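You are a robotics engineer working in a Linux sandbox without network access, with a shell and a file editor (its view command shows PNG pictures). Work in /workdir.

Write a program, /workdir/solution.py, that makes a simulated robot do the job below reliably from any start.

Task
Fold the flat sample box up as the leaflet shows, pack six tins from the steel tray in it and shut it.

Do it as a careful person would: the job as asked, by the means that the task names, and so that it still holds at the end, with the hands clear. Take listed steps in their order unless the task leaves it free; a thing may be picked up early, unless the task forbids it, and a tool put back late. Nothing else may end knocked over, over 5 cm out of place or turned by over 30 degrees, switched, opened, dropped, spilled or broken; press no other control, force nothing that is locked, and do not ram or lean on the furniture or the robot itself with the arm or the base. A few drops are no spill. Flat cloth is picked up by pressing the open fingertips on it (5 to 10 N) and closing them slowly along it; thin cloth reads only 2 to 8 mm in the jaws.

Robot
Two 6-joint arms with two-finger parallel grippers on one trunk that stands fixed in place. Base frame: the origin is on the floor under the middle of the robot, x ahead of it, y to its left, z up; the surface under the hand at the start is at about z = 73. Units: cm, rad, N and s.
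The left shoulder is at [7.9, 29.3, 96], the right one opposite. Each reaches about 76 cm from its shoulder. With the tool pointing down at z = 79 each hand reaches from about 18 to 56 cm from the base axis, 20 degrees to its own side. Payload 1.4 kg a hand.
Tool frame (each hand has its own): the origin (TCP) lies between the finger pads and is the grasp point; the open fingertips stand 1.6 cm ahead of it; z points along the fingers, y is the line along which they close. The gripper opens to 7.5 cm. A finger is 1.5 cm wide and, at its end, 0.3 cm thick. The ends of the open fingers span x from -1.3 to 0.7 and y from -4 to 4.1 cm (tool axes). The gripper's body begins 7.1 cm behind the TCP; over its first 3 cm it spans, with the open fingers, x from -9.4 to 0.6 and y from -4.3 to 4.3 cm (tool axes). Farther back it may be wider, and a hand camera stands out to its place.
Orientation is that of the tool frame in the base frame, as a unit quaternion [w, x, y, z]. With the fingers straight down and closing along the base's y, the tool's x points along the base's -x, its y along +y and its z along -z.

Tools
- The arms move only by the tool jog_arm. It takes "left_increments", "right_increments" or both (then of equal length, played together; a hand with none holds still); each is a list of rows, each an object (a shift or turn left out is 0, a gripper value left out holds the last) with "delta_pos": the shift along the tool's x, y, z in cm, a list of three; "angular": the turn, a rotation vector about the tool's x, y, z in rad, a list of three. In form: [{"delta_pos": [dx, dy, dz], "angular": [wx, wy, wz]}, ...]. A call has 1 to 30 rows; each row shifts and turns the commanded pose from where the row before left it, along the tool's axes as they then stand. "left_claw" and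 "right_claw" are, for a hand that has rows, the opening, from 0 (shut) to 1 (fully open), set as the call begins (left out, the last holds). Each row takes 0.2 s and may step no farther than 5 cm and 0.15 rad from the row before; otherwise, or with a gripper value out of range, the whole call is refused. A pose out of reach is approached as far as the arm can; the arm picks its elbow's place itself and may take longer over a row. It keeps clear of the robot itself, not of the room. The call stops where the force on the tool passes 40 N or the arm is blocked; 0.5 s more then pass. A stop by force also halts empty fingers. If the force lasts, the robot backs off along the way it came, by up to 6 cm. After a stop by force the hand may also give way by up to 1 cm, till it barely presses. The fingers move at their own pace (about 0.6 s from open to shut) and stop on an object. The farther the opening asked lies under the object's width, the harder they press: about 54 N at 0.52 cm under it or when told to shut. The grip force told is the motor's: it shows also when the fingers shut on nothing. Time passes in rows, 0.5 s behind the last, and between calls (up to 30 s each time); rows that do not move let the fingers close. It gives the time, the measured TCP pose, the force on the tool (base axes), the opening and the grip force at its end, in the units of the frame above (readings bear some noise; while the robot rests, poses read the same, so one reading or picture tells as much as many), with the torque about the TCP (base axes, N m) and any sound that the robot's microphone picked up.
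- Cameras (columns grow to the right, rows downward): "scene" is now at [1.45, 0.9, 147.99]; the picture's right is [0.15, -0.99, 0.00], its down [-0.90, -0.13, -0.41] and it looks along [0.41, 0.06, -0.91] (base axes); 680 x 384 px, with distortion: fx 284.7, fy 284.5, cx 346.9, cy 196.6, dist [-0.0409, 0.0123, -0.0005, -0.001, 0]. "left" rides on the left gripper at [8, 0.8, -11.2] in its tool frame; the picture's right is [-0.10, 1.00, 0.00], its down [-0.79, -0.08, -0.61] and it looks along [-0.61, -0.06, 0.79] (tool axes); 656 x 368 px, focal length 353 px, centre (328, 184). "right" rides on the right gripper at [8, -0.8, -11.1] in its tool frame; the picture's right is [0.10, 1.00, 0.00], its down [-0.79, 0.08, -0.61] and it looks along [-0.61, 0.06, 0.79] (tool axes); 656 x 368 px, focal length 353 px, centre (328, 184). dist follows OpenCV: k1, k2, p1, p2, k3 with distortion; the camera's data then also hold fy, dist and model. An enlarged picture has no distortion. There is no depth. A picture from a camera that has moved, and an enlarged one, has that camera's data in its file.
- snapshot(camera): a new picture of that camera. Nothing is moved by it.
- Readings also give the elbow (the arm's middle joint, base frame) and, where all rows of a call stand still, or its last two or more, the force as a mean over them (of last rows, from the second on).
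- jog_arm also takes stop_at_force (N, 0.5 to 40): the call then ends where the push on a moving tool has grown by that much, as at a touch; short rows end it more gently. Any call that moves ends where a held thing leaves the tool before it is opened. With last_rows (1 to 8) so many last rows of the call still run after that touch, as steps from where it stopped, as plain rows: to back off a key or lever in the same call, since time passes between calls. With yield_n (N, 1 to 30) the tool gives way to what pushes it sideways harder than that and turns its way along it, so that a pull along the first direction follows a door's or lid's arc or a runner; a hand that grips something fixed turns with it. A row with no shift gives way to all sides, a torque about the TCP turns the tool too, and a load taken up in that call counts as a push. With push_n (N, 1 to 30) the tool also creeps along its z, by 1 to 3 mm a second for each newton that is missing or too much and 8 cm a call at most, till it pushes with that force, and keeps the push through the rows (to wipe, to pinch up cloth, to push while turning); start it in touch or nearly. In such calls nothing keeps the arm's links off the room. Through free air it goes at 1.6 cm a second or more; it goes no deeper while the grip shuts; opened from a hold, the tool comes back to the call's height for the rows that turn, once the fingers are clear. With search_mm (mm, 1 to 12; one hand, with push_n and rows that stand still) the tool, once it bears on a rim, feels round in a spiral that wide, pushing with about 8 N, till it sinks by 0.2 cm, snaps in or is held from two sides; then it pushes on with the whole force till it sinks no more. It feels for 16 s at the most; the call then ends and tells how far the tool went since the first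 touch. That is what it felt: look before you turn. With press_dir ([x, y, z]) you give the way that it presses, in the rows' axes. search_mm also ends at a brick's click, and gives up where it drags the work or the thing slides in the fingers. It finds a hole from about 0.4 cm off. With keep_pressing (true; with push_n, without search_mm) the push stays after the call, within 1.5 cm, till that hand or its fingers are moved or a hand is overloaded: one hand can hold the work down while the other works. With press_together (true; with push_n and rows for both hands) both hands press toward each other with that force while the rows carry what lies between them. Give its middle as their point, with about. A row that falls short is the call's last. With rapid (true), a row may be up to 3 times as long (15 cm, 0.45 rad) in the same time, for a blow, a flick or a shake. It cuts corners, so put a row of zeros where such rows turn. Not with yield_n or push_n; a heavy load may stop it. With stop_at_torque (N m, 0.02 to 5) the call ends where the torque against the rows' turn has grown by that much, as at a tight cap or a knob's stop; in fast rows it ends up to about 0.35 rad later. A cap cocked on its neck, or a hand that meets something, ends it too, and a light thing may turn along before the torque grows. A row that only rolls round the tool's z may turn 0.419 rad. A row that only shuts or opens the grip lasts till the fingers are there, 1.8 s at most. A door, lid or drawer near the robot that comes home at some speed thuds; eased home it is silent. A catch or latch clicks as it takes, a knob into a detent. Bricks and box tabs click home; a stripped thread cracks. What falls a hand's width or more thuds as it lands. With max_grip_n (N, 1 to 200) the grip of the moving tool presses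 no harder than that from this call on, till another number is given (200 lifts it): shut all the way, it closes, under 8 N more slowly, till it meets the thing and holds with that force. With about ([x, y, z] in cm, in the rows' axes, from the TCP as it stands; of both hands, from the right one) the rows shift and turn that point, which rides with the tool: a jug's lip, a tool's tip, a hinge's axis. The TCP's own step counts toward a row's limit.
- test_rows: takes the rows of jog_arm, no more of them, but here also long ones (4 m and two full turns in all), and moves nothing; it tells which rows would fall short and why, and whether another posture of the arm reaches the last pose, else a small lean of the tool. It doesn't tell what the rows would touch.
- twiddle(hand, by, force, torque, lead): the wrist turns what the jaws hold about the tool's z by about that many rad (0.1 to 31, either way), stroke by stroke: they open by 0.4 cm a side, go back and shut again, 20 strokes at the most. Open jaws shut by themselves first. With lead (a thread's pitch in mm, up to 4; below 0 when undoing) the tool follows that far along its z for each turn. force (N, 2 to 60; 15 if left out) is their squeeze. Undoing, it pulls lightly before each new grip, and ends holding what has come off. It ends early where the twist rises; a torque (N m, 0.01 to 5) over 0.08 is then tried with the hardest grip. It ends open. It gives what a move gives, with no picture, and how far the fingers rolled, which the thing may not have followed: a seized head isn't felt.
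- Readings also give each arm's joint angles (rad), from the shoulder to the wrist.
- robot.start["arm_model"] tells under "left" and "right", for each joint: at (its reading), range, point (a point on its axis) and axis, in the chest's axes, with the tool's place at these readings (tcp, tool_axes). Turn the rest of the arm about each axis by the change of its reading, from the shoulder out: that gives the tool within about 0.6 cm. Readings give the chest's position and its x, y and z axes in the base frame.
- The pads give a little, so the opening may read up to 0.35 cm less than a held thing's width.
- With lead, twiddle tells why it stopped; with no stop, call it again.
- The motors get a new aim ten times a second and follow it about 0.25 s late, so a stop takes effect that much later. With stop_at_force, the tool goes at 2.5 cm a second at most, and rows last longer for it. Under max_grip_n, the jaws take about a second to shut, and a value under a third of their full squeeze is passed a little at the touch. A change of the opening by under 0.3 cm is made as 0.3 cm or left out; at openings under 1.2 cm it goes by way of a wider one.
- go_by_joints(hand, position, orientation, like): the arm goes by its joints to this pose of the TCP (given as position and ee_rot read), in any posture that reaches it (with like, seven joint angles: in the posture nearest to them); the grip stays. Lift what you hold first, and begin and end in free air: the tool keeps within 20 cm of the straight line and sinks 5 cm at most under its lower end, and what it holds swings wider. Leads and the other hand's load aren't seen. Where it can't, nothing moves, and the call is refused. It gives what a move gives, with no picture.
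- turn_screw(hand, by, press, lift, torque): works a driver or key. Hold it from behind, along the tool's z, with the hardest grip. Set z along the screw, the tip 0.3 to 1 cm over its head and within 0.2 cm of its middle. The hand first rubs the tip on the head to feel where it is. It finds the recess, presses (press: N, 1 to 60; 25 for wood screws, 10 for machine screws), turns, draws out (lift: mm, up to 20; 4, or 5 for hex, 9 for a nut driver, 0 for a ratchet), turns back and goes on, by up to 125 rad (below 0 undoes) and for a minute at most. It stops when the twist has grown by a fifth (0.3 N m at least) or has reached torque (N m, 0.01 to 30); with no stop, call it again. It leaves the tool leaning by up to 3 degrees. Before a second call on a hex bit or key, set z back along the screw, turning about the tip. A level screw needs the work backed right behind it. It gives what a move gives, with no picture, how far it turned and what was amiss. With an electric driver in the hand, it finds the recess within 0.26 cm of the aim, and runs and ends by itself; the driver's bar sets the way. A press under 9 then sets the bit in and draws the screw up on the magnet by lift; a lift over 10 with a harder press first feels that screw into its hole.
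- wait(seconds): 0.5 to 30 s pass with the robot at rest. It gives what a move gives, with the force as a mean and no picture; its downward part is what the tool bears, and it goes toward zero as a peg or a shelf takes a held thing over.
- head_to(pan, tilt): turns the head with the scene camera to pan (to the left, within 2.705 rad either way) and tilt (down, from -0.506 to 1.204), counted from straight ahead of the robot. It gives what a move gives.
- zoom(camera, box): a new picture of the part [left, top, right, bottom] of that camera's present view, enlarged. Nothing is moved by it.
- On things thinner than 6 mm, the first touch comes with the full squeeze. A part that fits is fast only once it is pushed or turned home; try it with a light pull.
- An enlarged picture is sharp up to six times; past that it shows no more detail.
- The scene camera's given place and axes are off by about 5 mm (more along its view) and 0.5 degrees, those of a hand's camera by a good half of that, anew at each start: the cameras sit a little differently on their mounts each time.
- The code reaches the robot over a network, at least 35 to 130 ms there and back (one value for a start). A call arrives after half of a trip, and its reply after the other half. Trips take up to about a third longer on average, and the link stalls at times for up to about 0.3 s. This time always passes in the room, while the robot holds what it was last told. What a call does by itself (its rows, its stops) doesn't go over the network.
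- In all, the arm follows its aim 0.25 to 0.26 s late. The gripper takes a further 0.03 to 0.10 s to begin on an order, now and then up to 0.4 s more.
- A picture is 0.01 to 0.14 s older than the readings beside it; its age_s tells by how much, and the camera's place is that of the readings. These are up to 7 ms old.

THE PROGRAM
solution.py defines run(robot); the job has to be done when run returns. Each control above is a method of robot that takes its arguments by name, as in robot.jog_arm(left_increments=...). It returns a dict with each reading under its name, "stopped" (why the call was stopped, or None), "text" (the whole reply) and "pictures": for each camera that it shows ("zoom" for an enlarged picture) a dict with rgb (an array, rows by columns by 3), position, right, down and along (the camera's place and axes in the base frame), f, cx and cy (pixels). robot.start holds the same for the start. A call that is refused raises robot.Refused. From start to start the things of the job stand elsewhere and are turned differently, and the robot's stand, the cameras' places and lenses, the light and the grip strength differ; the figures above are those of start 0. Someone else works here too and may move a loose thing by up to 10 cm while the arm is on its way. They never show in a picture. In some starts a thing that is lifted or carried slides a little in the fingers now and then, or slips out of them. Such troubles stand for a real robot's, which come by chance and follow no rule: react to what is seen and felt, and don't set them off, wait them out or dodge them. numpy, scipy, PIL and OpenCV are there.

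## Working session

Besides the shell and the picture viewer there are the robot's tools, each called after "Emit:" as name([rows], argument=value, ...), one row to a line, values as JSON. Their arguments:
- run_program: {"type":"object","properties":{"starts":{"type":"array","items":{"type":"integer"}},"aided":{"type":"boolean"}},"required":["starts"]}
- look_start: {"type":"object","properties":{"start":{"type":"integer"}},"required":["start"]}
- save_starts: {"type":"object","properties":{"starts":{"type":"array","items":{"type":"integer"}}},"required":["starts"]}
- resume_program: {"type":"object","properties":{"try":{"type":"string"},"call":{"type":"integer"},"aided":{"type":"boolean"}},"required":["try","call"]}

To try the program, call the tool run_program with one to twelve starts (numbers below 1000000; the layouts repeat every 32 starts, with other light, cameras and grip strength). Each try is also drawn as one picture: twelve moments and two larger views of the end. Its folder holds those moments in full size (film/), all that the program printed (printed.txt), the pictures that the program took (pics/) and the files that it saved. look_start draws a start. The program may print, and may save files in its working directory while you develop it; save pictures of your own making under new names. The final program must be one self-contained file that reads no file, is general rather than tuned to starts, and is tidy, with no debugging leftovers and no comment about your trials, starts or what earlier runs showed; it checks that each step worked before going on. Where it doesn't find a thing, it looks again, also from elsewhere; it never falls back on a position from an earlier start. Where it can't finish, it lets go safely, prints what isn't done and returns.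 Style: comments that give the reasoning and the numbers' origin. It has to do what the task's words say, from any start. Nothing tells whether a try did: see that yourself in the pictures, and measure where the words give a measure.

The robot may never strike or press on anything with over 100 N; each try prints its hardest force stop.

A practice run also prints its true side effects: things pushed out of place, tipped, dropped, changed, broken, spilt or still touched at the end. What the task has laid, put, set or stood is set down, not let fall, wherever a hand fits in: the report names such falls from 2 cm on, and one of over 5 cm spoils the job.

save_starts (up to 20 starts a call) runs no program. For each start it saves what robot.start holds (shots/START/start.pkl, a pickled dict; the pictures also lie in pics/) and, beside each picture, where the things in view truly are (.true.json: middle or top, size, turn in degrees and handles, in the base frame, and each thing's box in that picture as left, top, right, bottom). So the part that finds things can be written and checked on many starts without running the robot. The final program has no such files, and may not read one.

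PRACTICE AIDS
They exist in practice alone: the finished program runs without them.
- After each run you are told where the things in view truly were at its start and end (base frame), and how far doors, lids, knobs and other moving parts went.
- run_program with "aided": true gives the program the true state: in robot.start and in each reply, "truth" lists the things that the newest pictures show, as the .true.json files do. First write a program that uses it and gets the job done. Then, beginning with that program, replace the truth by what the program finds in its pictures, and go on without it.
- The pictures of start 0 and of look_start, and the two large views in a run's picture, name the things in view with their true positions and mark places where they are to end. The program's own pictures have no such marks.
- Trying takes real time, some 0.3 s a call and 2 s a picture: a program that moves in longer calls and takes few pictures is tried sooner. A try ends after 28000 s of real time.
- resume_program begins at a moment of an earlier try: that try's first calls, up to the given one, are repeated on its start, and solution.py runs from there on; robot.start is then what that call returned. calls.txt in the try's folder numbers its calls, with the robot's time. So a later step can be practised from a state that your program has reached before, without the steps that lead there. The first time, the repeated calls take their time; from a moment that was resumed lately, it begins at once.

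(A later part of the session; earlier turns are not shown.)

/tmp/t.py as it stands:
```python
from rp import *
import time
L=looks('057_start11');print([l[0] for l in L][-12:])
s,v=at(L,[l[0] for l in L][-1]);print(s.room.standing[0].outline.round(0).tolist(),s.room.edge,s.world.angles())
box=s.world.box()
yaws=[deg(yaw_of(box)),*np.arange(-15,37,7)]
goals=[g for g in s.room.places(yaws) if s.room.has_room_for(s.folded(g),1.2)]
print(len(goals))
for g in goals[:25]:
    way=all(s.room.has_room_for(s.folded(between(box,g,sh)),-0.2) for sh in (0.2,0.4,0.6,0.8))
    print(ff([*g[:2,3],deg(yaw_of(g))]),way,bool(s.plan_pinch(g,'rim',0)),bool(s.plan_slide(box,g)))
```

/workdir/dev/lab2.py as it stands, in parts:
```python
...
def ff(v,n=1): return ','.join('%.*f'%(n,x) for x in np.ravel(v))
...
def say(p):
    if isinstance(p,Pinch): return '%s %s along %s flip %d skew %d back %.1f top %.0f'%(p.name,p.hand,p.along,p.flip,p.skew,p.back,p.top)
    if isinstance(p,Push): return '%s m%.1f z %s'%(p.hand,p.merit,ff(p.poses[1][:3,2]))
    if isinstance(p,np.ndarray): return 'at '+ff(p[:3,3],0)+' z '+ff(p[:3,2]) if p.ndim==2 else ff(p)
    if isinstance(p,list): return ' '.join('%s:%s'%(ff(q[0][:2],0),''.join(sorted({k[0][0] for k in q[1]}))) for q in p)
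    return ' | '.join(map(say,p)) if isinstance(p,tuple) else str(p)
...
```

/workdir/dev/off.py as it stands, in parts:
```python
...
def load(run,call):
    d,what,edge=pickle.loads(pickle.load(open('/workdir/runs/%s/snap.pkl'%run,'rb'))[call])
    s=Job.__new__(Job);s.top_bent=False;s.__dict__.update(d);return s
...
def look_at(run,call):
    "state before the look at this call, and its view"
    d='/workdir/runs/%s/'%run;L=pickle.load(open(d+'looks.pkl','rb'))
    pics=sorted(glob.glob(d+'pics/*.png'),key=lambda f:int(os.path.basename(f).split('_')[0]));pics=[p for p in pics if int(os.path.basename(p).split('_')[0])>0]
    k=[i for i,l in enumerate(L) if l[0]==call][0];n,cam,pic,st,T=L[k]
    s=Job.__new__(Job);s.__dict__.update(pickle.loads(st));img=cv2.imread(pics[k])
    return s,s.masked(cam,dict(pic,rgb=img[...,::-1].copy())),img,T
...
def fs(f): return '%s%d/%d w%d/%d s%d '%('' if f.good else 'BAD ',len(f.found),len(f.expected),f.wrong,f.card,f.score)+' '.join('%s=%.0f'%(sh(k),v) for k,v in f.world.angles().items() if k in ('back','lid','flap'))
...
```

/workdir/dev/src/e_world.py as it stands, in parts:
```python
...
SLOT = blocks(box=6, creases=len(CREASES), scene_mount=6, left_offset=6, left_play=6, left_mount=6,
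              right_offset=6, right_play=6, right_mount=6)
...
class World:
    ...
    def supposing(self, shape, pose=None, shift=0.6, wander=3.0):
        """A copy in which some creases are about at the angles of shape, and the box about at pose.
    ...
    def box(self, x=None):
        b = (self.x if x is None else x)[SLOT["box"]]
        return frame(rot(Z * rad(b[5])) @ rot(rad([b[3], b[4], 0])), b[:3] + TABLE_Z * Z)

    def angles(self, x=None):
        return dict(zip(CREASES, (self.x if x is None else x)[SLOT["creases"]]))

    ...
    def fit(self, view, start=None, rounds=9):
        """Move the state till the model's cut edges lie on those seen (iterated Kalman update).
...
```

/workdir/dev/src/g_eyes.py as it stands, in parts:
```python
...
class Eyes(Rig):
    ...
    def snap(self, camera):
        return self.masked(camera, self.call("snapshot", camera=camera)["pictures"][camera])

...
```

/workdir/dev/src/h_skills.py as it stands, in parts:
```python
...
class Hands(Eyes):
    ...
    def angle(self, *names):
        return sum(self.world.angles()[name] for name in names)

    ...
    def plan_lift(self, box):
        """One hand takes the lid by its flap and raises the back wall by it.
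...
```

```bash
cd /workdir; cat dev/off.py; cat dev/src/b_card.py | sed -n 85,118p; ls runs | tail -14; sed -n 455,490p dev/src/h_skills.py
```

```text
# offline: load a job state. usage: exec(open('/workdir/dev/off.py').read()); s=load('058_start11',321)
import sys,pickle,types,os,glob
os.chdir('/tmp')
src=''.join(open(f).read() for f in sorted(glob.glob('/workdir/dev/src/*.py')))+open('/workdir/dev/lab2.py').read()
exec(src,globals())
Job.setbacks=0;Job.whim=np.zeros(6)
def load(run,call):
    d,what,edge=pickle.loads(pickle.load(open('/workdir/runs/%s/snap.pkl'%run,'rb'))[call])
    s=Job.__new__(Job);s.top_bent=False;s.__dict__.update(d);return s
def worst(s,hand,pose,stage):
    q=arm_angles(hand,pose)[0];b=arm_balls(hand,pose,q,stage.opening);out=[]
    for name,p in NET.items():
        g=np.where(ON_FINGER&(name in stage.touched),9,p.distance(apply(inverse(stage.frames[name]),b)))-RADII-KEEP;out.append((round(g.min(),2),name,int(g.argmin())))
    for name,sl in [('thing',k) for k in s.room.obstacles()]+[('table',s.room.table),('plate',ROBOT_BODY[0])]:
        g=sl.distance(b)-RADII-KEEP
        if name=='plate': g=np.where(ON_HAND,g,99)
        if name=='table' and 'table' in stage.touched: g=np.where(ON_FINGER,9,g)
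        out.append((round(g.min(),2),name,int(g.argmin())))
    return [(float(a),n,(np.round(HAND_BALLS[k,[0,2,5]],1).tolist() if k<len(HAND_BALLS) else 'link')) for a,n,k in sorted(out)[:2]]
def why(s,n=3,holder=False):
    old=s.choose
    def choose(hand,poses,stages,cost,batch=250):
        r=old(hand,poses,stages,cost,batch)
        if holder or stages[0].other is None:
            q,room=s.room.reach(hand,poses);ok=np.flatnonzero(room.min(1)>0.05);print(hand,'reachable',len(ok),'of',len(poses),'result',r)
            if not len(ok): k=room.min(1).argmax();print('   best room',room[k].round(2),'q',q[k,room[k].argmin()].round(2))
            for i in ok[np.argsort(cost[ok])[:n]]:
                sp=np.array([s.room.spare(hand,poses[[i]][:,[j]],[st])[0] for j,st in enumerate(stages)]);j=sp.argmin()
                print('  ',i,round(cost[i],2),np.round(poses[i,1,:3,2],2),np.round(poses[i,1,:3,0],2),np.round(sp,1),j,worst(s,hand,poses[i,j],stages[j]))
        return r
    s.choose=choose
def at(run,call):
    L=pickle.load(open('/workdir/runs/%s/looks.pkl'%run,'rb'))
    l=[l for l in L if l[0]==call][0];s=Job.__new__(Job);s.__dict__.update(pickle.loads(l[3]));return s
def look_at(run,call):
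    "state before the look at this call, and its view"
    d='/workdir/runs/%s/'%run;L=pickle.load(open(d+'looks.pkl','rb'))
    pics=sorted(glob.glob(d+'pics/*.png'),key=lambda f:int(os.path.basename(f).split('_')[0]));pics=[p for p in pics if int(os.path.basename(p).split('_')[0])>0]
    k=[i for i,l in enumerate(L) if l[0]==call][0];n,cam,pic,st,T=L[k]
    s=Job.__new__(Job);s.__dict__.update(pickle.loads(st));img=cv2.imread(pics[k])
    return s,s.masked(cam,dict(pic,rgb=img[...,::-1].copy())),img,T
def draw(s,view,img,world=None,col=(0,0,255)):
    w=world or s.world;idx,px,_=visible_cuts(view,w.camera(view),w.frames())
    for p in px: cv2.circle(img,tuple(map(int,p)),2,col,-1)
    return img
def fs(f): return '%s%d/%d w%d/%d s%d '%('' if f.good else 'BAD ',len(f.found),len(f.expected),f.wrong,f.card,f.score)+' '.join('%s=%.0f'%(sh(k),v) for k,v in f.world.angles().items() if k in ('back','lid','flap'))
def sil(s,view,img,world=None):
    w=world or s.world;pose,frames=w.camera(view),w.frames()
    px=np.mgrid[4:view.size[0]:8,4:view.size[1]:8].reshape(2,-1).T;px=px[view.shows(px)]
    card=np.isfinite(first_panel_hit(frames,pose[:3,3],view.onto_plane(px,pose,TABLE_Z)));g=view.green(px[None])[0]
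    img=np.clip(255*(img/255.)**0.6,0,255).astype(np.uint8)
    for p,c,k in zip(px,card,g):
        if c!=k: cv2.circle(img,tuple(map(int,p)),2,(0,0,255) if c else (255,0,0),-1)
    return img
    for s in (1, -1):
        for v, n in ((6.7, 1.0), (7.2, -1.0)):
            net["floor"].cuts.append((np.array([s * 3.7, v]), np.array([s * 7.0, v]), np.array([0.0, n])))
    return net


NET = build_net()
CREASES = [name for name in NET if name != "floor"]


def panel_frames(angles, base=np.eye(4)):
    """For each panel, the motion that takes it from the flat net to its place."""
    frames = {"floor": base}
    for name in CREASES:
        panel = NET[name]
        frames[name] = frames[panel.parent] @ turn_about(panel.pivot, rad(angles.get(name, 0.0)) * panel.axis)
    return frames


def cut_samples(pitch=0.5):
    """Points on the cut edges, on both faces: panel, place, outward direction, face's normal."""
    rows = []
    for k, panel in enumerate(NET.values()):
        for a, b, n in panel.cuts:
            count = max(1, int(np.linalg.norm(b - a) / pitch))
            for t in (np.arange(count) + 0.5) / count:
                for z, face in ((CARD, 1), (0, -1)):
                    rows.append([k, *(a + t * (b - a)), z, *n, 0, 0, 0, face])
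    # Once the front wall stands, its foot shows from outside as clearly as a cut does.
    rows = np.array(rows + [[list(NET).index("front"), u, WALL_V, 0, *-Y, *-Z] for u in np.arange(-9, 9.1, pitch)])
    return rows[:, 0].astype(int), rows[:, 1:4], rows[:, 4:7], rows[:, 7:10]


CUT_PANEL, CUT_POINT, CUT_OUT, CUT_FACE = cut_samples()
073_start73
073_start76
073_start80
073_start83
073_start85
073_start90
073_start91
073_start94
073_start95
fk16
fk21
fk28
fk4
fk7
        stages = [Stage(opening, self.folded(box), DOUBLE_WALL) for opening in (4, 4, 2, OPEN)]
        cost = np.array([abs(along) / 10 + abs(skew) / 50 for along, _, skew in options])
        plans = [self.best_push(box, hand, poses, stages, [Z], cost) for hand in HANDS]
        return max(filter(None, plans), key=lambda plan: plan.merit, default=None)

    def tin_tops(self):
        """Places to hold the packed box while its back rises: a hand on the front wall would let it tip."""
        return np.array(self.room.packed) + TIN_HEIGHT / 2 * Z

    def plan_lift(self, box):
        """One hand takes the lid by its flap and raises the back wall by it.

        The flap is sprung to stay about upright, since the arm can't follow it as it leans.
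        """
        course = [(0, 0, 77), (10, 9, 58), (25, 11, 48), (45, 11, 42), (65, 11, 33), (80, 11, 27), (91, 11, 22), (66, 5, 36), (40, -1, 48)]
        now = [self.angle(name) for name in ("back", "lid", "flap")]
        if now[2] < STRAIGHT:  # it is first creased again, by laying the lid back
            course = [*np.linspace(now, (0, 0, 100), 5)[1:], *course]
        else:
            course = [step for step in course if step[0] > min(now[0], 30) - 8]
        shapes = [{}] + [dict(zip(("back", "lid", "flap"), step)) for step in course]
        plans = self.gripping(box, "flap", -Y, dict.fromkeys((1, -1), (0, -30.3)), shapes, 3.4)
        for plan in filter(None, plans):  # the chain of panels is kept taut, or it would buckle at the lid's crease
            plan.poses[3:-2, :3, 3] += 0.6 * unit((plan.poses[3:-2, :3, 3] - NET["back"].pivot) * [0, 1, 1])
        return self.with_holder(box, plans, self.tin_tops())

    def lid_pushes(self, box, place, course):
        """Shut fingers push the lid, at a place along and from its crease, through a course of the back wall's and the lid's angles."""
        shapes = [{}] + [{"back": back, "lid": lid} for back, lid in course]
        shares = np.interp([0] + [back + lid for back, lid in course], (100, 170), (0, 1))
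        options = [(first, flip, skew) for first in (45, 52, 37) for flip in (1, -1) for skew in (0, 15, -15, 30, -30)]
        turns = np.array([[jaw_turn(box[:3, 1], first + share * (30 - first), flip, skew) for share in shares] for first, flip, skew in options])
        poses, stages, normals, cost = self.following(box, "lid", (place[0], -RIM_V - place[1]), shapes, turns, [0] * len(shapes), touched=("flap",), care=0.01)
        cost += np.array([abs(skew) / 70 + abs(45 - first) / 30 for first, _, skew in options])
        return [self.best_push(box, hand, poses, stages, normals, cost) for hand in HANDS]
```

```bash
cd /workdir; cat dev/src/g_eyes.py; cat dev/t.py | head -60
```

```text
HEAD_POSES = [(-0.2, 1.1), (0.25, 1.0), (-0.55, 0.95)]  # pan and tilt; the first shows box and tray alike
TIN_COUNT = 6
# The lid's wings come down to 8.7 cm from the middle and its flap to v = 5.9. These spots
# keep about a centimetre from them and between the tins, and more between the rows for a finger.
SPOTS = np.array([[u, v, CARD + TIN_HEIGHT / 2] for v in (-3.3, 2.6) for u in (5.55, 0, -5.55)])
CLEAR_LID = 0.55  # the score from which a round patch is taken for a tin
CLEARLY = 6  # the lead in score by which one reading of a picture must beat another


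class Eyes(Rig):
    """Looks that tell where things are and what a step has done to the card."""

    def __init__(self, robot):
        super().__init__(robot)
        self.shapes = [{}]  # what the creases may have become since the last look, the likeliest first
        self.calibrated, self.worked = set(), set()  # hands and creases
        self.head = None
        self.first_sight = None  # the head's first view, and the box's pose in it
        self.world.put_box(frame(rot(Z * rad(BEST_PLACE[2])), [*BEST_PLACE[:2], TABLE_Z]), 20)  # that is: anywhere

    def snap(self, camera):
        return self.masked(camera, self.call("snapshot", camera=camera)["pictures"][camera])

    def zoom(self, wide, points):
        """An enlarged part of the head's view that shows these points."""
        pixels = wide.project(points, self.world.camera(wide))
        low, high = np.clip([pixels.min(0) - 12, pixels.max(0) + 12], 0, wide.size)
        return self.masked("scene", self.call("zoom", camera="scene", box=[*map(int, low), *map(int, high)])["pictures"]["zoom"])

    def masked(self, camera, picture):
        """A view in which the robot's plate and the tins in the box and in the hand hide the card."""
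        view = self.world.view(camera, picture)
        view.bare = view.hidden.copy()
        if camera == "scene":
            view.hide(box_corners((5, PLATE_FRONT), (-45, 45), (PLATE_TOP,)), self.world.camera(view), grow=2)
        tins = [apply(self.world.box(), middle) for middle in self.room.packed]
        for middle in tins + [apply(self.world.tool(hand), TIN_GRIP) for hand in self.carrying]:
            view.hide(Drum(middle).corners(), self.world.camera(view), grow=4)
        return view

    def expect(self, shape, *others):
        """The creases are about to be bent. They may end in this shape, short of it, beyond it or in one of the others."""
        now = self.world.angles()
        self.worked.update(shape)
        count = 1 + int(max(abs(angle - now[name]) for name, angle in shape.items()) / 15)
        self.shapes = [{name: now[name] + share * (angle - now[name]) for name, angle in shape.items()}
                       for share in (*np.linspace(1, 0, count + 1), 1 + 1 / count)] + list(others)

    def weigh(self, view, worlds):
        """The world that explains a view best, and whether it does so clearly. In a tie the first wins."""
        fits = [world.fit(view) for world in worlds]
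        fits[0].score += CLEARLY / 2
        best = max(fits, key=lambda fit: fit.score)
        return best, not any(fit.differs(best) and fit.score > best.score - CLEARLY for fit in fits)

    def check(self, hand, shapes=({},)):
        """Just before a touch: place the box anew by this hand's camera, so that the arm's errors cancel."""
        view, box = self.snap(hand), self.world.box()
        fit = self.world.supposing(shapes[0], box, 0.6, wander=1.5).fit(view)
        if not fit.sure:  # the arm may be farther off than usual, or the box, unless it is held
            others = [self.world.supposing(shape, box, shift, wander=1.5) for shift in (0.3, 1.0 if self.held else 2.0) for shape in shapes]
            for world in others[:len(shapes)]:
                world.doubt(hand + "_play", SLACK)
            fit = max(fit, *(world.fit(view) for world in others), key=lambda fit: (fit.good, fit.score))
        if fit.good:
            self.world = fit.world
            moved, turned = gap_between(box, self.world.box())
            if moved > 2.5 or turned > rad(7):
                raise Trouble("the box has moved")
            return view
        # Some views show few edges; then it must do that the green is about where it should be.
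        card, wrong = self.world.silhouette(view)
        if wrong > (0.3 if self.held else 0.15) * card + 6:
            raise Trouble("the box is not as it was")
        return view

    def look(self, hand):
        """See what a step has done: by this hand's camera if that leaves no doubt, else by the head's."""
        fit, clear = self.weigh(self.snap(hand), [self.world.supposing(shape, self.world.box(), 1.0) for shape in self.shapes])
        if fit.good and clear:
            self.world, self.shapes = fit.world, [{}]
        else:
            self.survey()

    def survey(self):
        """With both hands out of the way, find the box and all else anew by the head's camera."""
        for hand in HANDS:
            self.park(hand)
        found = False
        for pan, tilt in HEAD_POSES:
            if self.head != (pan, tilt):
                self.call("head_to", pan=pan, tilt=tilt)
                self.head = pan, tilt
                self.world.doubt("scene_mount", [0.1] * 6)
            wide = self.snap("scene")
            close = self.place_box(wide)
            if close:
                found = True
                self.room.standing = find_standing(wide, self.world.camera(wide), self.world.frames()) or self.room.standing
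                # The edge is sought before the box comes near it, but with all that is known of the camera by now.
                first, box = self.first_sight = self.first_sight or (wide, self.world.box())
                self.room.put_edge(find_table_edge(first, self.world.camera(first), box))
                if self.count_tins(wide, close) >= TIN_COUNT:
                    return
        if not found:
            raise Trouble("the box is not to be seen")

    def place_box(self, wide):
        """Find the box by its outline, then its pose and shape by its edges in an enlarged view. Gives that view, or None."""
        before = self.world
        placed = [find_box(wide, before.camera(wide), {**before.angles(), **shape}, before.box(), np.arange(-64, 65, 4))
                  for shape in self.shapes]
        worlds = [before.supposing(shape, pose, 0.8) for shape, (pose, _) in zip(self.shapes, placed)]
        areas = np.array([area for _, area in placed])
        self.world = worlds[areas.argmax()]
        likely = [world for world, area in zip(worlds, areas) if area >= areas.max() - 0.12 * abs(areas.max())]
        close = self.zoom(wide, np.vstack([place_cuts(world.frames(), slice(None))[0] for world in likely]))
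        fit = self.weigh(close, worlds)[0]
        for name in sorted(self.worked):  # a crease whose panels aren't where they should be may stand at any angle
            if fit.doubts(name):
                others = [fit.world.supposing({name: angle}, fit.world.box()).fit(close) for angle in range(-10, 141, 15)]
                best = max(others, key=lambda other: other.score)
                fit = best if best.score > fit.score + CLEARLY else fit
        self.world = fit.world if fit.good else before
        if not fit.good:
            return None
        self.shapes = [{}]
        return close

    def count_tins(self, wide, close):
        """Note which tins are packed, which are loose, and where the tray stands. Gives their number."""
        box, room = self.world.box(), self.room
        if self.world.angles()["back"] > 20:  # the raised lid hides them, and they are all in by then
            return TIN_COUNT

        def outside(at):
            return NET["floor"].outside(apply(inverse(box), at))

        def free(at):  # the leaflet's white may look like a label
            return outside(at) > 0 and all(slab.outside(at) > 3 for slab in room.standing)

        def search(view, height, points, margin, pitch):
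            corner = np.min(points, 0)[:2] - margin
            return find_tins(view, self.world.camera(view), TABLE_Z + height + TIN_HEIGHT, corner, np.max(points, 0)[:2] + margin - corner, pitch)

        def tidy(at):
            """A tin must leave room for the wings and the flap and, till the last is in, for its neighbours."""
            spot = SPOTS[cdist([at], SPOTS).argmin()] if tins else np.clip(at, SPOTS.min(0), SPOTS.max(0))
            return np.all(np.abs(spot - at)[:2] < [1.15, 1.3])

        found = [(at, score) for at, score in search(close, CARD, apply(box, SPOTS), 6, 0.12) if outside(at) < -1.8]
        # The wide view misses tins in shadow, so the tray and the places where tins stood are enlarged in any case.
        rough = [*([] if room.tray is None else apply(room.tray, TRAY_SLOTS)), *room.loose]
        margin = 6 if rough and self.head == HEAD_POSES[0] else 16  # the tins on the tray stand up to 15 cm apart
        rough = list(filter(free, rough + [at for at, _ in search(wide, TRAY_FLOOR, [[room.edge, -60], [75, 50]], 0, 0.2)]))
        while rough:
            near = np.linalg.norm(np.subtract(rough, rough[0]), axis=1) < 20
            group, rough = np.array(rough)[near], list(np.array(rough)[~near])
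            view = self.zoom(wide, np.vstack([group + margin * way for way in (X, -X, Y, -Y)]))
            found += [(at, score) for at, score in search(view, TRAY_FLOOR, group, margin + 3, 0.12)
                      if free(at) and all(np.linalg.norm(at - other) > 3 for other, _ in found)]
        found = [at for at, score in sorted(found, key=lambda entry: -entry[1])[:TIN_COUNT] if score > CLEAR_LID]
        tins, inside = [at for at in found if outside(at) > 0], [apply(inverse(box), at) for at in found if outside(at) < 0]
        tray, count = find_tray(tins, room.tray)
        if count > max(1, len(tins) - 2):
            room.put_tray(tray)
        on_tray = [bool(room.tray_parts) and room.tray_parts[0].outside(at) < 0 for at in tins]
        tins = [at if on else at - TRAY_FLOOR * Z for at, on in zip(tins, on_tray)]
        # A tin that was felt in the jaws till it stood in the box is there, even if shadow hides it.
        unseen = [old for old in room.packed if all(np.linalg.norm(old - at) > 3 for at in inside)]
        room.packed = list(filter(tidy, inside)) + unseen[:TIN_COUNT - len(found)]
        room.loose = tins + [apply(box, at) for at in inside if not tidy(at)]
        return len(room.packed) + len(room.loose)

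    def calibrate(self, hand):
        """Learn an arm's and its camera's errors from three views of the box, as unlike as the arm allows."""
        turns, seen = leanings((0, 18, 36), 8, 12), []
        targets = apply(self.world.box(), [[0, 0, 0], [-6, 6, 0], [-6, -6, 0]])
        poses = frames_of(turns, targets[:, None] - turns @ apply(LENS[hand], 29 * Z)).reshape(-1, 4, 4)
        q, room = arm_angles(hand, poses)
        keep = (room > 0.25) & (poses[:, 2, 3] > TABLE_Z + 11)  # till then the tips may be 2.5 cm off
        poses, q = poses[keep], q[keep] * [1, 1, 1, 1, 1, 0.6]
        clear = self.room.spare(hand, poses[:, None], [Stage(OPEN, self.world.frames(), other=self.balls(OTHER[hand]))]) > 1.5
        poses, q, before = poses[clear], q[clear], self.world
        for _ in range(min(3, len(poses))):
            merit = cdist(q, seen).min(1) if seen else -np.abs(q[:, 5]) / 2
            k = np.argmax(merit - 0.8 * slant(poses[:, :3, :3]) + self.random.uniform(0, 0.15, len(q)))
            self.travel(hand, poses[k], OPEN)
            view, world = self.snap(hand), self.world
            # The errors may be beyond one fit's reach, so it begins from several guesses.
            guesses = self.random.multivariate_normal(world.x, world.cov, 8)
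            fit = max((world.fit(view, guess) for guess in (world.x, *guesses)), key=lambda fit: fit.score)
            if not fit.good or len(fit.found) < 0.75 * len(fit.expected):
                self.world = before
                raise Trouble(f"the {hand} hand's camera does not see the box as the head's did")
            self.world = fit.world
            seen.append(q[k])
        self.room.offsets[hand] = rad(self.world.x[SLOT[hand + "_offset"]])
        over = frame(axes(-Z, -X), self.world.box()[:3, 3] + [-3, 8 - 8 * SIGN[hand], 4])
        self.room.astray[hand] = apply(self.world.reading_for(hand, over), -8 * Z) - apply(over, -8 * Z)
        self.calibrated.add(hand)

    def approach(self, hand, place, opening):
        """Take a hand to a pose given in the box frame, with the other out of the way unless it holds, and look from there."""
        if OTHER[hand] not in self.held:
            self.park(OTHER[hand])
        self.unhold(hand)
        if hand not in self.calibrated:
            self.calibrate(hand)
        self.travel(hand, self.world.box() @ place, opening)
        self.check(hand)
exec(open('/workdir/dev/ed.py').read())
F('b_card').sub('''    rows = np.array(rows)
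''','''    # Once the front wall stands, its foot shows from outside as clearly as a cut does.
    rows = np.array(rows + [[list(NET).index("front"), u, WALL_V, 0, *-Y, *-Z] for u in np.arange(-9, 9.1, pitch)])
''')
h=F('h_skills')
h.sub('''TUCK_V = 6.0  # how far in the flap's edge is bent; the inner wall's face is at 6.8''','''INSIDE_V = 6.8  # the inner wall's face
TUCK_V = INSIDE_V - 1.2  # how far in the flap's edge is bent; the soft arm gives back half of that as the lid comes down
STRAIGHT = 30  # a flap that is bent by fewer degrees can't be tucked in''')
h.sub('''        self.move(hand, poses[:2], speed=7)
        self.move(hand, [between(''','''        self.move(hand, poses[:2], speed=7)
        self.steer({hand: poses[1]})  # the arm stops up to 0.5 cm short, and the grip must be deep enough to clamp a crease
        self.move(hand, [between(''')
h.sub("RIM_V - 0.1 + TIP","RIM_V - 0.2 + TIP")
h.sub('''            self.steer({hand: box @ push.poses[first + k], other: box @ tuck.poses[5 + k]}, speed=5)
''','''            self.steer({hand: box @ push.poses[first + k], other: box @ tuck.poses[5 + k]}, speed=5)
            if apply(inverse(box) @ self.world.tool(other), TIP * Z)[1] > INSIDE_V + 0.1:
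                raise Jam("the flap has come down on the wall and pushes the finger out")
''')
h.sub('''        shapes = [{}] + [dict(zip(("back", "lid", "flap"), step)) for step in course if step[0] > min(self.angle("back"), 30) - 8]
''','''        now = [self.angle(name) for name in ("back", "lid", "flap")]
        if now[2] < STRAIGHT:  # it is first creased again, by laying the lid back
            course = [*np.linspace(now, (0, 0, 100), 5)[1:], *course]
        else:
            course = [step for step in course if step[0] > min(now[0], 30) - 8]
        shapes = [{}] + [dict(zip(("back", "lid", "flap"), step)) for step in course]
''')
j=F('j_job')
j.sub('''        return int(self.angle("back") > (25 if self.lid_lifted else 32))  # where closing has failed, it is lifted again
''','''        # Where closing has failed, a wall that has sunk or a flap that has straightened is lifted again.
        return int(self.angle("back") > (25 if self.lid_lifted else 32) and self.angle("flap") >= STRAIGHT)
''')
j.sub('''        self.expect({"back": 37, "lid": 0, "flap": self.angle("flap")})
''','''        flap = self.angle("flap") if self.angle("flap") >= STRAIGHT else 45
        self.expect({"back": 37, "lid": 0, "flap": flap}, *({"back": 42, "lid": lid, "flap": flap} for lid in (15, 30)))
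''')
i=F('i_tins')
i.sub("OVER_TINS, OVER_TRAY, OVER_WALLS = 3.3,","OVER_TINS, OVER_TRAY, OVER_WALLS = 3.6,")
i.sub('''        self.move(hand, shifted(pick, OVER_TINS * Z), speed=8)
        self.feel_tin(hand)
''','''        lifted = shifted(self.world.tool(hand), OVER_TINS * Z)
        self.move(hand, lifted, speed=8)
        self.steer({hand: lifted})  # a stretched arm rests a centimetre low, where the tin would sweep the others along
        self.feel_tin(hand)
''')
```

```bash
cd /workdir; cat > dev/t.py <<'E'
exec(open('/workdir/dev/off.py').read())
import time
NEW=(CUT_PANEL,CUT_POINT,CUT_OUT,CUT_FACE);n=len(np.arange(-9,9.1,.5));OLD=tuple(a[:-n] for a in NEW)
for run in sys.argv[1:]:
    d='/workdir/runs/%s/'%run;L=pickle.load(open(d+'looks.pkl','rb'))
    prev=None;cnt=0
    for l in L:
        call,cam,pic=l[:3]
        iszoom=cam=='scene' and pic['f']>400
        if iszoom and prev is not None and prev[1]=='scene' and prev[2]['f']<400:
            cnt+=1
            if cnt%2==0:
                s,view,img,T=look_at(run,call);out=[]
                for S in (OLD,NEW):
                    CUT_PANEL,CUT_POINT,CUT_OUT,CUT_FACE=S
                    f=s.world.fit(view);out.append('%s box %s front %.0f'%(fs(f),ff(f.world.x[SLOT['box']][[0,1,5]]),f.world.angles()['front']))
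                print(run,call,' || '.join(out))
        prev=l
E
(timeout 250 python3 dev/t.py 073_start65 073_start80 > /tmp/a.txt 2>&1 &  timeout 250 python3 dev/t.py 073_start90 073_start95 > /tmp/b.txt 2>&1; wait); cat /tmp/a.txt /tmp/b.txt
```

```text
073_start65 26 315/325 w3/1089 s306 back=-0 lid=0 flap=0 box 43.1,-18.8,-16.7 front 0 || 315/325 w3/1089 s306 back=-0 lid=0 flap=0 box 43.1,-18.8,-16.7 front 0
073_start65 213 276/282 w2/946 s270 back=-0 lid=0 flap=0 box 37.3,-21.7,6.0 front 0 || 276/282 w2/946 s270 back=-0 lid=0 flap=0 box 37.3,-21.7,6.0 front 0
073_start65 246 280/285 w1/916 s275 back=-0 lid=0 flap=0 box 41.1,-20.6,5.7 front 0 || 280/285 w1/916 s275 back=-0 lid=0 flap=0 box 41.1,-20.6,5.7 front 0
073_start65 360 216/230 w3/777 s203 back=-0 lid=0 flap=0 box 41.1,-22.1,4.6 front 52 || 216/230 w3/777 s203 back=-0 lid=0 flap=0 box 41.1,-22.1,4.6 front 52
073_start65 766 190/211 w2/516 s173 back=-0 lid=0 flap=59 box 40.4,-21.2,4.8 front 90 || 226/247 w2/515 s209 back=-0 lid=0 flap=60 box 40.4,-21.2,4.8 front 90
073_start65 830 58/70 w0/160 s48 back=89 lid=93 flap=87 box 40.3,-20.8,4.5 front 90 || 94/105 w1/159 s84 back=89 lid=93 flap=87 box 40.3,-20.8,4.5 front 90
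073_start80 25 322/329 w5/1113 s314 back=-0 lid=-0 flap=0 box 39.6,-16.3,-10.8 front -0 || 322/329 w5/1113 s314 back=-0 lid=-0 flap=0 box 39.6,-16.3,-10.8 front -0
073_start80 134 300/306 w3/998 s293 back=-0 lid=0 flap=0 box 38.1,-20.4,5.2 front 0 || 300/306 w3/998 s293 back=-0 lid=0 flap=0 box 38.1,-20.4,5.2 front 0
073_start80 239 169/182 w0/925 s153 back=-0 lid=0 flap=0 box 31.6,-22.4,12.9 front -0 || 169/182 w0/925 s153 back=-0 lid=0 flap=0 box 31.6,-22.4,12.9 front -0
073_start80 268 294/301 w17/966 s279 back=-0 lid=0 flap=0 box 41.9,-21.4,5.6 front -0 || 294/301 w17/966 s279 back=-0 lid=0 flap=0 box 41.9,-21.4,5.6 front -0
073_start80 310 314/323 w0/974 s307 back=-0 lid=0 flap=0 box 38.1,-17.8,-1.5 front -0 || 314/323 w0/974 s307 back=-0 lid=0 flap=0 box 38.1,-17.8,-1.5 front -0
073_start80 379 289/296 w0/944 s283 back=-0 lid=0 flap=0 box 38.5,-18.7,-1.1 front -0 || 289/296 w0/944 s283 back=-0 lid=0 flap=0 box 38.5,-18.7,-1.1 front -0
073_start80 518 217/230 w12/805 s200 back=-0 lid=0 flap=0 box 38.7,-19.3,-0.9 front 52 || 217/230 w12/805 s200 back=-0 lid=0 flap=0 box 38.7,-19.3,-0.9 front 52
073_start90 23 311/320 w3/1075 s302 back=0 lid=0 flap=0 box 43.5,-23.8,-0.9 front 0 || 311/320 w3/1075 s302 back=0 lid=0 flap=0 box 43.5,-23.8,-0.9 front 0
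073_start90 199 282/285 w2/942 s278 back=-0 lid=0 flap=0 box 41.3,-23.8,-5.9 front 0 || 282/285 w2/942 s278 back=-0 lid=0 flap=0 box 41.3,-23.8,-5.9 front 0
073_start90 252 280/287 w1/922 s273 back=-0 lid=0 flap=0 box 42.1,-24.1,-4.1 front 0 || 280/287 w1/922 s273 back=-0 lid=0 flap=0 box 42.1,-24.1,-4.1 front 0
073_start90 352 269/282 w0/816 s257 back=-0 lid=0 flap=0 box 41.5,-21.0,5.1 front 35 || 269/282 w0/816 s257 back=-0 lid=0 flap=0 box 41.5,-21.0,5.1 front 35
073_start90 606 193/213 w0/688 s178 back=-0 lid=0 flap=56 box 40.5,-18.3,2.9 front 90 || 229/250 w0/688 s213 back=-0 lid=0 flap=56 box 40.5,-18.3,2.9 front 90
073_start90 647 194/214 w1/687 s179 back=-0 lid=0 flap=54 box 41.2,-20.8,5.9 front 90 || 232/251 w1/687 s217 back=-0 lid=0 flap=55 box 41.2,-20.8,5.9 front 90
073_start90 712 195/215 w0/689 s179 back=-0 lid=0 flap=53 box 40.9,-20.8,6.0 front 90 || 230/252 w0/688 s213 back=-1 lid=0 flap=54 box 40.9,-20.9,6.0 front 90
073_start90 763 197/218 w0/624 s181 back=-1 lid=0 flap=53 box 40.9,-20.9,6.0 front 90 || 235/256 w0/624 s219 back=-1 lid=0 flap=54 box 40.9,-20.9,6.0 front 90
073_start90 868 180/197 w0/531 s165 back=34 lid=3 flap=47 box 41.1,-20.8,6.9 front 90 || 216/234 w0/530 s200 back=34 lid=3 flap=47 box 41.1,-20.8,6.8 front 90
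073_start90 952 115/173 w27/283 s59 back=51 lid=53 flap=52 box 41.4,-23.6,6.7 front 90 || 152/210 w27/283 s96 back=51 lid=53 flap=52 box 41.4,-23.6,6.7 front 90
073_start90 1017 156/176 w0/281 s140 back=52 lid=56 flap=-4 box 42.2,-24.0,4.0 front 90 || 189/209 w0/282 s173 back=51 lid=57 flap=-5 box 42.2,-24.0,4.1 front 90
073_start90 1074 107/111 w18/242 s91 back=51 lid=56 flap=-5 box 42.1,-19.1,-5.5 front 90 || 107/111 w18/242 s91 back=51 lid=56 flap=-5 box 42.1,-19.1,-5.5 front 90
073_start90 1117 77/84 w1/223 s71 back=52 lid=56 flap=-6 box 42.7,-13.2,-15.1 front 90 || 77/84 w1/223 s71 back=52 lid=56 flap=-6 box 42.7,-13.2,-15.1 front 90
073_start90 1172 75/81 w3/218 s68 back=51 lid=56 flap=-3 box 50.3,-7.4,-5.9 front 90 || 75/81 w3/218 s68 back=51 lid=56 flap=-3 box 50.3,-7.4,-5.9 front 90
073_start95 24 267/269 w3/1077 s263 back=0 lid=0 flap=0 box 43.9,-18.7,-29.3 front 0 || 267/269 w3/1077 s263 back=0 lid=0 flap=0 box 43.9,-18.7,-29.3 front 0
073_start95 104 304/308 w3/972 s299 back=0 lid=0 flap=0 box 41.2,-20.8,5.3 front 0 || 304/308 w3/972 s299 back=0 lid=0 flap=0 box 41.2,-20.8,5.3 front 0
073_start95 219 300/304 w2/935 s295 back=0 lid=0 flap=0 box 41.2,-20.4,6.5 front -0 || 300/304 w2/935 s295 back=0 lid=0 flap=0 box 41.2,-20.4,6.5 front -0
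073_start95 265 267/284 w1/909 s253 back=-0 lid=0 flap=0 box 41.4,-20.8,5.9 front -0 || 267/284 w1/909 s253 back=-0 lid=0 flap=0 box 41.4,-20.8,5.9 front -0
073_start95 726 192/210 w0/512 s178 back=-0 lid=0 flap=58 box 41.3,-23.4,3.8 front 90 || 226/247 w0/512 s210 back=-0 lid=0 flap=58 box 41.3,-23.4,3.8 front 90
073_start95 790 61/73 w0/163 s52 back=89 lid=93 flap=87 box 41.1,-23.2,3.3 front 90 || 96/108 w0/164 s87 back=88 lid=93 flap=87 box 41.1,-23.2,3.2 front 90
```

```bash
cd /workdir; cat > dev/t2.py <<'E'
exec(open('/workdir/dev/off.py').read())
S=pickle.load(open('/workdir/runs/073_start90/snap.pkl','rb'));print([k for k in S if k>700])
for run in ('073_start90','073_start65','073_start95','073_start68'):
  S=pickle.load(open('/workdir/runs/%s/snap.pkl'%run,'rb'))
  ks=[k for k in S if pickle.loads(S[k])[1].startswith('shutting')]
  for k in ks[:2]:
    s=load(run,k)
    for flap in (None,15):
        if flap is not None: s.world=s.world.supposing({'flap':flap},s.world.box())
        p=s.plan_lift(s.world.box());print(run,k,[round(s.angle(n)) for n in ('back','lid','flap')],say(p) if p else None)
E
timeout 200 python3 dev/t2.py
```

```text
[707, 761, 846, 868, 908, 952, 993, 1017, 1044, 1074, 1090, 1117, 1148, 1172]
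073_start90 846 [-1, 0, 53] right m-0.5 z -0.0,0.2,-1.0 | at -6,3,4 z 0.3,-0.6,-0.7
073_start90 846 [-1, 0, 15] None
073_start90 868 [37, 0, 47] right m0.1 z 0.2,0.1,-1.0 | at -1,3,4 z 0.3,-0.6,-0.7
073_start90 868 [37, 0, 15] right m-0.4 z 0.4,0.4,-0.8 | at -1,3,4 z 0.3,-0.6,-0.7
073_start65 767 [0, 0, 59] right m-0.3 z 0.2,0.2,-1.0 | at -1,3,4 z 0.3,-0.6,-0.7
073_start65 767 [0, 0, 15] None
073_start65 791 [38, -1, 47] right m0.1 z 0.2,0.1,-1.0 | at -1,3,4 z 0.3,-0.6,-0.7
073_start65 791 [38, -1, 15] right m-0.4 z 0.2,0.4,-0.9 | at -1,3,4 z 0.3,-0.6,-0.7
073_start95 727 [0, 0, 58] right m0.0 z -0.0,0.2,-1.0 | at -1,3,4 z 0.3,-0.6,-0.7
073_start95 727 [0, 0, 15] None
073_start95 751 [38, -1, 47] right m0.1 z 0.0,0.1,-1.0 | at -1,3,4 z 0.3,-0.6,-0.7
073_start95 751 [38, -1, 15] right m-0.4 z 0.4,0.4,-0.8 | at -1,3,4 z 0.3,-0.6,-0.7
073_start68 741 [0, 0, 55] right m-0.4 z 0.2,0.2,-1.0 | at -1,3,4 z 0.3,-0.6,-0.7
073_start68 741 [0, 0, 15] None
073_start68 763 [38, -1, 47] right m0.1 z 0.2,0.1,-1.0 | at -1,3,4 z 0.3,-0.6,-0.7
073_start68 763 [38, -1, 15] right m-0.4 z 0.4,0.4,-0.8 | at -1,3,4 z 0.3,-0.6,-0.7
```

Emit:
run_program(starts=[98,100,103,109,110,112,116,117,122,123,126,127])

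```text
start 98: the program ran to its end; ended at 1375 s after 945 calls; force stops 0; side effects: none; picture: runs/074_start98/film.png
truly, at the start (base frame, cm): flat sample box middle [45.8, -8.0, 73.1], turned 164.0 degrees; tin middle [52.4, 33.0, 74.5], turned 86.0 degrees; flat sample box inside top [45.7, -8.1, 73.3], turned 164.0 degrees; tin middle [41.7, 32.8, 74.5], turned 155.0 degrees; tin middle [47.2, 27.6, 74.5], turned 132.0 degrees; tin middle [41.9, 22.1, 74.5], turned 178.0 degrees; tin middle [46.9, 38.3, 74.5], turned 109.0 degrees; tin middle [36.4, 27.3, 74.5], turned -159.0 degrees; flat sample box right side middle [34.1, -4.7, 73.1], turned to 0.0 degrees (shut 90.0, open 0.0); flat sample box right front ear middle [36.8, 5.1, 73.1], turned to -0.0 degrees (shut 90.0, open 0.0); flat sample box right back ear middle [31.4, -14.4, 73.1], turned to 0.0 degrees (shut 90.0, open 0.0); flat sample box front wall middle [48.5, 1.8, 73.1], turned to -0.0 degrees (shut 90.0, open 0.0); steel tray middle [44.4, 30.2, 73.6], turned 136.0 degrees; flat sample box wall top middle [49.2, 4.5, 73.1], turned to -0.0 degrees (shut 90.0, open 0.0); flat sample box back wall middle [43.0, -17.7, 73.1], turned to -0.0 degrees (shut 90.0, open 0.0); flat sample box inner wall middle [50.0, 7.1, 73.1], turned to -0.0 degrees (shut 90.0, open 0.0)
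truly, at the end (base frame, cm): flat sample box middle [39.3, -23.4, 73.1], turned -177.0 degrees; tin middle [44.5, -26.4, 74.4], turned 76.0 degrees; flat sample box inside top [39.3, -23.6, 73.3], turned -177.0 degrees; tin middle [39.0, -26.6, 74.4], turned 30.0 degrees; tin middle [33.7, -27.0, 74.4], turned -167.0 degrees; tin middle [44.6, -20.5, 74.4], turned 115.0 degrees; tin middle [39.4, -21.2, 74.4], turned 120.0 degrees; tin middle [33.5, -21.2, 74.4], turned -148.0 degrees; flat sample box right back ear middle [32.7, -31.1, 75.6], turned to 89.5 degrees (shut 90.0, open 0.0); flat sample box back wall middle [39.6, -31.1, 75.6], turned to 88.0 degrees (shut 90.0, open 0.0); steel tray middle [44.4, 30.2, 73.6], turned 136.0 degrees; flat sample box lid middle [39.3, -24.1, 77.7], turned to 94.6 degrees (shut 90.0, open 0.0); flat sample box right lid wing middle [30.3, -24.3, 75.8], turned to 96.2 degrees (shut 90.0, open 0.0); flat sample box right side middle [29.6, -23.9, 75.6], turned to 89.6 degrees (shut 90.0, open 0.0); flat sample box left lid wing middle [48.4, -23.4, 75.8], turned to 92.7 degrees (shut 90.0, open 0.0); flat sample box left side middle [48.9, -22.9, 75.6], turned to 89.6 degrees (shut 90.0, open 0.0)
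truly, parts that move: flat sample box right side turns from 90 (shut) to 0 (open) degrees: 0 at the start, 0 to 141.4 on the way, 89.6 at the end; flat sample box right front ear turns from 90 (shut) to 0 (open) degrees: -0 at the start, -10.7 to 147.2 on the way, 89.6 at the end; flat sample box right back ear turns from 90 (shut) to 0 (open) degrees: 0 at the start, -10.7 to 172 on the way, 89.5 at the end; flat sample box front wall turns from 90 (shut) to 0 (open) degrees: -0 at the start, -4.7 to 103.1 on the way, 89.4 at the end; flat sample box wall top turns from 90 (shut) to 0 (open) degrees: -0 at the start, -0.4 to 103.5 on the way, 92 at the end; flat sample box back wall turns from 90 (shut) to 0 (open) degrees: -0 at the start, -1.4 to 90.6 on the way, 88 at the end; flat sample box inner wall turns from 90 (shut) to 0 (open) degrees: -0 at the start, -0.2 to 109.2 on the way, 87.2 at the end; flat sample box lid flap turns from 90 (shut) to 0 (open) degrees: 0 at the start, 0 to 117.1 on the way, 85.2 at the end
While doubling the front wall: the ears block the inner wall.
While packing the tins: a tin is not where it was.
The box is folded, holds six tins and is shut.

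start 100: the program ran to its end; ended at 1295 s after 840 calls; force stops 0; side effects: none; picture: runs/074_start100/film.png
truly, at the start (base frame, cm): flat sample box middle [50.8, -13.6, 73.1], turned -172.0 degrees; tin middle [44.3, 9.3, 74.5], turned -46.0 degrees; flat sample box inside top [50.9, -13.8, 73.3], turned -172.0 degrees; tin middle [50.8, 25.0, 74.5], turned 69.0 degrees; tin middle [43.8, 16.9, 74.5], turned 0.0 degrees; tin middle [43.3, 24.5, 74.5], turned 46.0 degrees; tin middle [51.4, 17.5, 74.5], turned 23.0 degrees; tin middle [51.9, 9.9, 74.5], turned -23.0 degrees; flat sample box right front ear middle [37.5, -5.1, 73.1], turned to -0.0 degrees (shut 90.0, open 0.0); flat sample box right side middle [38.8, -15.2, 73.1], turned to 0.0 degrees (shut 90.0, open 0.0); flat sample box right back ear middle [40.2, -25.2, 73.1], turned to 0.0 degrees (shut 90.0, open 0.0); flat sample box front wall middle [49.5, -3.5, 73.1], turned to -0.0 degrees (shut 90.0, open 0.0); flat sample box wall top middle [49.1, -0.8, 73.1], turned to -0.0 degrees (shut 90.0, open 0.0); flat sample box inner wall middle [48.7, 1.9, 73.1], turned to -0.0 degrees (shut 90.0, open 0.0); flat sample box back wall middle [52.2, -23.6, 73.1], turned to -0.0 degrees (shut 90.0, open 0.0); flat sample box right lid wing middle [42.6, -34.9, 73.1], turned to 0.0 degrees (shut 90.0, open 0.0)
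truly, at the end (base frame, cm): flat sample box middle [42.7, -21.1, 73.1], turned -175.0 degrees; tin middle [48.2, -24.4, 74.4], turned -97.0 degrees; flat sample box inside top [42.7, -21.3, 73.3], turned -175.0 degrees; tin middle [42.6, -24.7, 74.4], turned 91.0 degrees; tin middle [37.2, -25.1, 74.4], turned 28.0 degrees; tin middle [48.2, -18.4, 74.4], turned 66.0 degrees; tin middle [42.5, -19.3, 74.4], turned 13.0 degrees; tin middle [36.7, -19.4, 74.4], turned 149.0 degrees; flat sample box right back ear middle [36.5, -29.1, 75.6], turned to 89.6 degrees (shut 90.0, open 0.0); flat sample box back wall middle [43.4, -28.8, 75.6], turned to 89.6 degrees (shut 90.0, open 0.0); flat sample box right lid wing middle [33.7, -22.3, 75.8], turned to 92.7 degrees (shut 90.0, open 0.0); flat sample box right side middle [33.1, -22.0, 75.6], turned to 89.5 degrees (shut 90.0, open 0.0); flat sample box lid middle [42.8, -21.7, 77.7], turned to 93.0 degrees (shut 90.0, open 0.0); steel tray middle [47.6, 17.2, 73.6], turned 4.0 degrees; flat sample box right front ear middle [35.3, -14.4, 75.6], turned to 89.6 degrees (shut 90.0, open 0.0); flat sample box left lid wing middle [51.7, -20.6, 75.8], turned to 96.0 degrees (shut 90.0, open 0.0)
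truly, parts that move: flat sample box right front ear turns from 90 (shut) to 0 (open) degrees: -0 at the start, -15.2 to 152.7 on the way, 89.6 at the end; flat sample box right side turns from 90 (shut) to 0 (open) degrees: 0 at the start, 0 to 142 on the way, 89.5 at the end; flat sample box right back ear turns from 90 (shut) to 0 (open) degrees: 0 at the start, -15.1 to 172 on the way, 89.6 at the end; flat sample box front wall turns from 90 (shut) to 0 (open) degrees: -0 at the start, -1.5 to 111 on the way, 89.5 at the end; flat sample box wall top turns from 90 (shut) to 0 (open) degrees: -0 at the start, -0.6 to 108.1 on the way, 91.4 at the end; flat sample box inner wall turns from 90 (shut) to 0 (open) degrees: -0 at the start, -0 to 113.3 on the way, 88.6 at the end; flat sample box back wall turns from 90 (shut) to 0 (open) degrees: -0 at the start, -1.3 to 90.5 on the way, 89.6 at the end; flat sample box right lid wing turns from 90 (shut) to 0 (open) degrees: 0 at the start, 0 to 171.5 on the way, 92.7 at the end
While doubling the front wall: the ears block the inner wall.
While packing the tins: a tin is not where it was.
The box is folded, holds six tins and is shut.

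start 103: the program ran to its end; ended at 1346 s after 900 calls; force stops 1, the hardest at 40 N; side effects: none; picture: runs/074_start103/film.png
truly, at the start (base frame, cm): flat sample box middle [48.8, -17.4, 73.1], turned -149.0 degrees; tin middle [57.3, 22.8, 74.5], turned 90.0 degrees; tin middle [47.2, 9.1, 74.5], turned 159.0 degrees; tin middle [54.0, 12.6, 74.5], turned 113.0 degrees; tin middle [60.8, 16.0, 74.5], turned 67.0 degrees; tin middle [50.6, 19.3, 74.5], turned 136.0 degrees; tin middle [43.8, 15.9, 74.5], turned -178.0 degrees; flat sample box right front ear middle [33.2, -14.7, 73.1], turned to -0.0 degrees (shut 90.0, open 0.0); flat sample box inner wall middle [40.9, -3.9, 73.1], turned to 0.0 degrees (shut 90.0, open 0.0); flat sample box wall top middle [42.3, -6.3, 73.1], turned to -0.0 degrees (shut 90.0, open 0.0); flat sample box front wall middle [43.7, -8.7, 73.1], turned to -0.0 degrees (shut 90.0, open 0.0); flat sample box right side middle [38.4, -23.6, 73.1], turned to 0.0 degrees (shut 90.0, open 0.0); steel tray middle [52.3, 15.9, 73.6], turned 117.0 degrees; flat sample box left front ear middle [54.0, -2.4, 73.1], turned to -0.0 degrees (shut 90.0, open 0.0); flat sample box right back ear middle [43.6, -32.2, 73.1], turned to 0.0 degrees (shut 90.0, open 0.0); flat sample box left side middle [59.3, -11.2, 73.1], turned to 0.0 degrees (shut 90.0, open 0.0)
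truly, at the end (base frame, cm): flat sample box middle [42.5, -20.9, 73.1], turned -175.0 degrees; tin middle [48.2, -23.8, 74.4], turned -35.0 degrees; flat sample box inside top [42.5, -21.1, 73.3], turned -175.0 degrees; tin middle [42.4, -24.8, 74.4], turned 131.0 degrees; tin middle [37.2, -24.8, 74.4], turned -106.0 degrees; tin middle [47.8, -17.8, 74.4], turned 13.0 degrees; tin middle [42.8, -19.3, 74.4], turned -17.0 degrees; tin middle [36.5, -19.0, 74.4], turned 10.0 degrees; flat sample box right back ear middle [36.3, -28.9, 75.6], turned to 89.6 degrees (shut 90.0, open 0.0); flat sample box back wall middle [43.2, -28.6, 75.6], turned to 87.6 degrees (shut 90.0, open 0.0); flat sample box right lid wing middle [33.5, -22.2, 75.8], turned to 93.2 degrees (shut 90.0, open 0.0); flat sample box right side middle [32.9, -21.8, 75.6], turned to 89.7 degrees (shut 90.0, open 0.0); flat sample box lid middle [42.6, -21.6, 77.7], turned to 95.0 degrees (shut 90.0, open 0.0); flat sample box right front ear middle [35.1, -14.2, 75.6], turned to 89.6 degrees (shut 90.0, open 0.0); flat sample box left lid wing middle [51.6, -20.5, 75.8], turned to 93.2 degrees (shut 90.0, open 0.0); flat sample box wall top middle [41.8, -13.6, 78.1], turned to 90.5 degrees (shut 90.0, open 0.0)
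truly, parts that move: flat sample box right front ear turns from 90 (shut) to 0 (open) degrees: -0 at the start, -7 to 143.1 on the way, 89.6 at the end; flat sample box inner wall turns from 90 (shut) to 0 (open) degrees: 0 at the start, 0 to 111 on the way, 88.7 at the end; flat sample box wall top turns from 90 (shut) to 0 (open) degrees: -0 at the start, -0.4 to 99.9 on the way, 90.5 at the end; flat sample box front wall turns from 90 (shut) to 0 (open) degrees: -0 at the start, -1.8 to 92.9 on the way, 89.4 at the end; flat sample box right side turns from 90 (shut) to 0 (open) degrees: 0 at the start, 0 to 137.9 on the way, 89.7 at the end; flat sample box left front ear turns from 90 (shut) to 0 (open) degrees: -0 at the start, -19.7 to 142.1 on the way, 89.6 at the end; flat sample box right back ear turns from 90 (shut) to 0 (open) degrees: 0 at the start, -7 to 172 on the way, 89.6 at the end; flat sample box left side turns from 90 (shut) to 0 (open) degrees: 0 at the start, 0 to 145.6 on the way, 89.2 at the end
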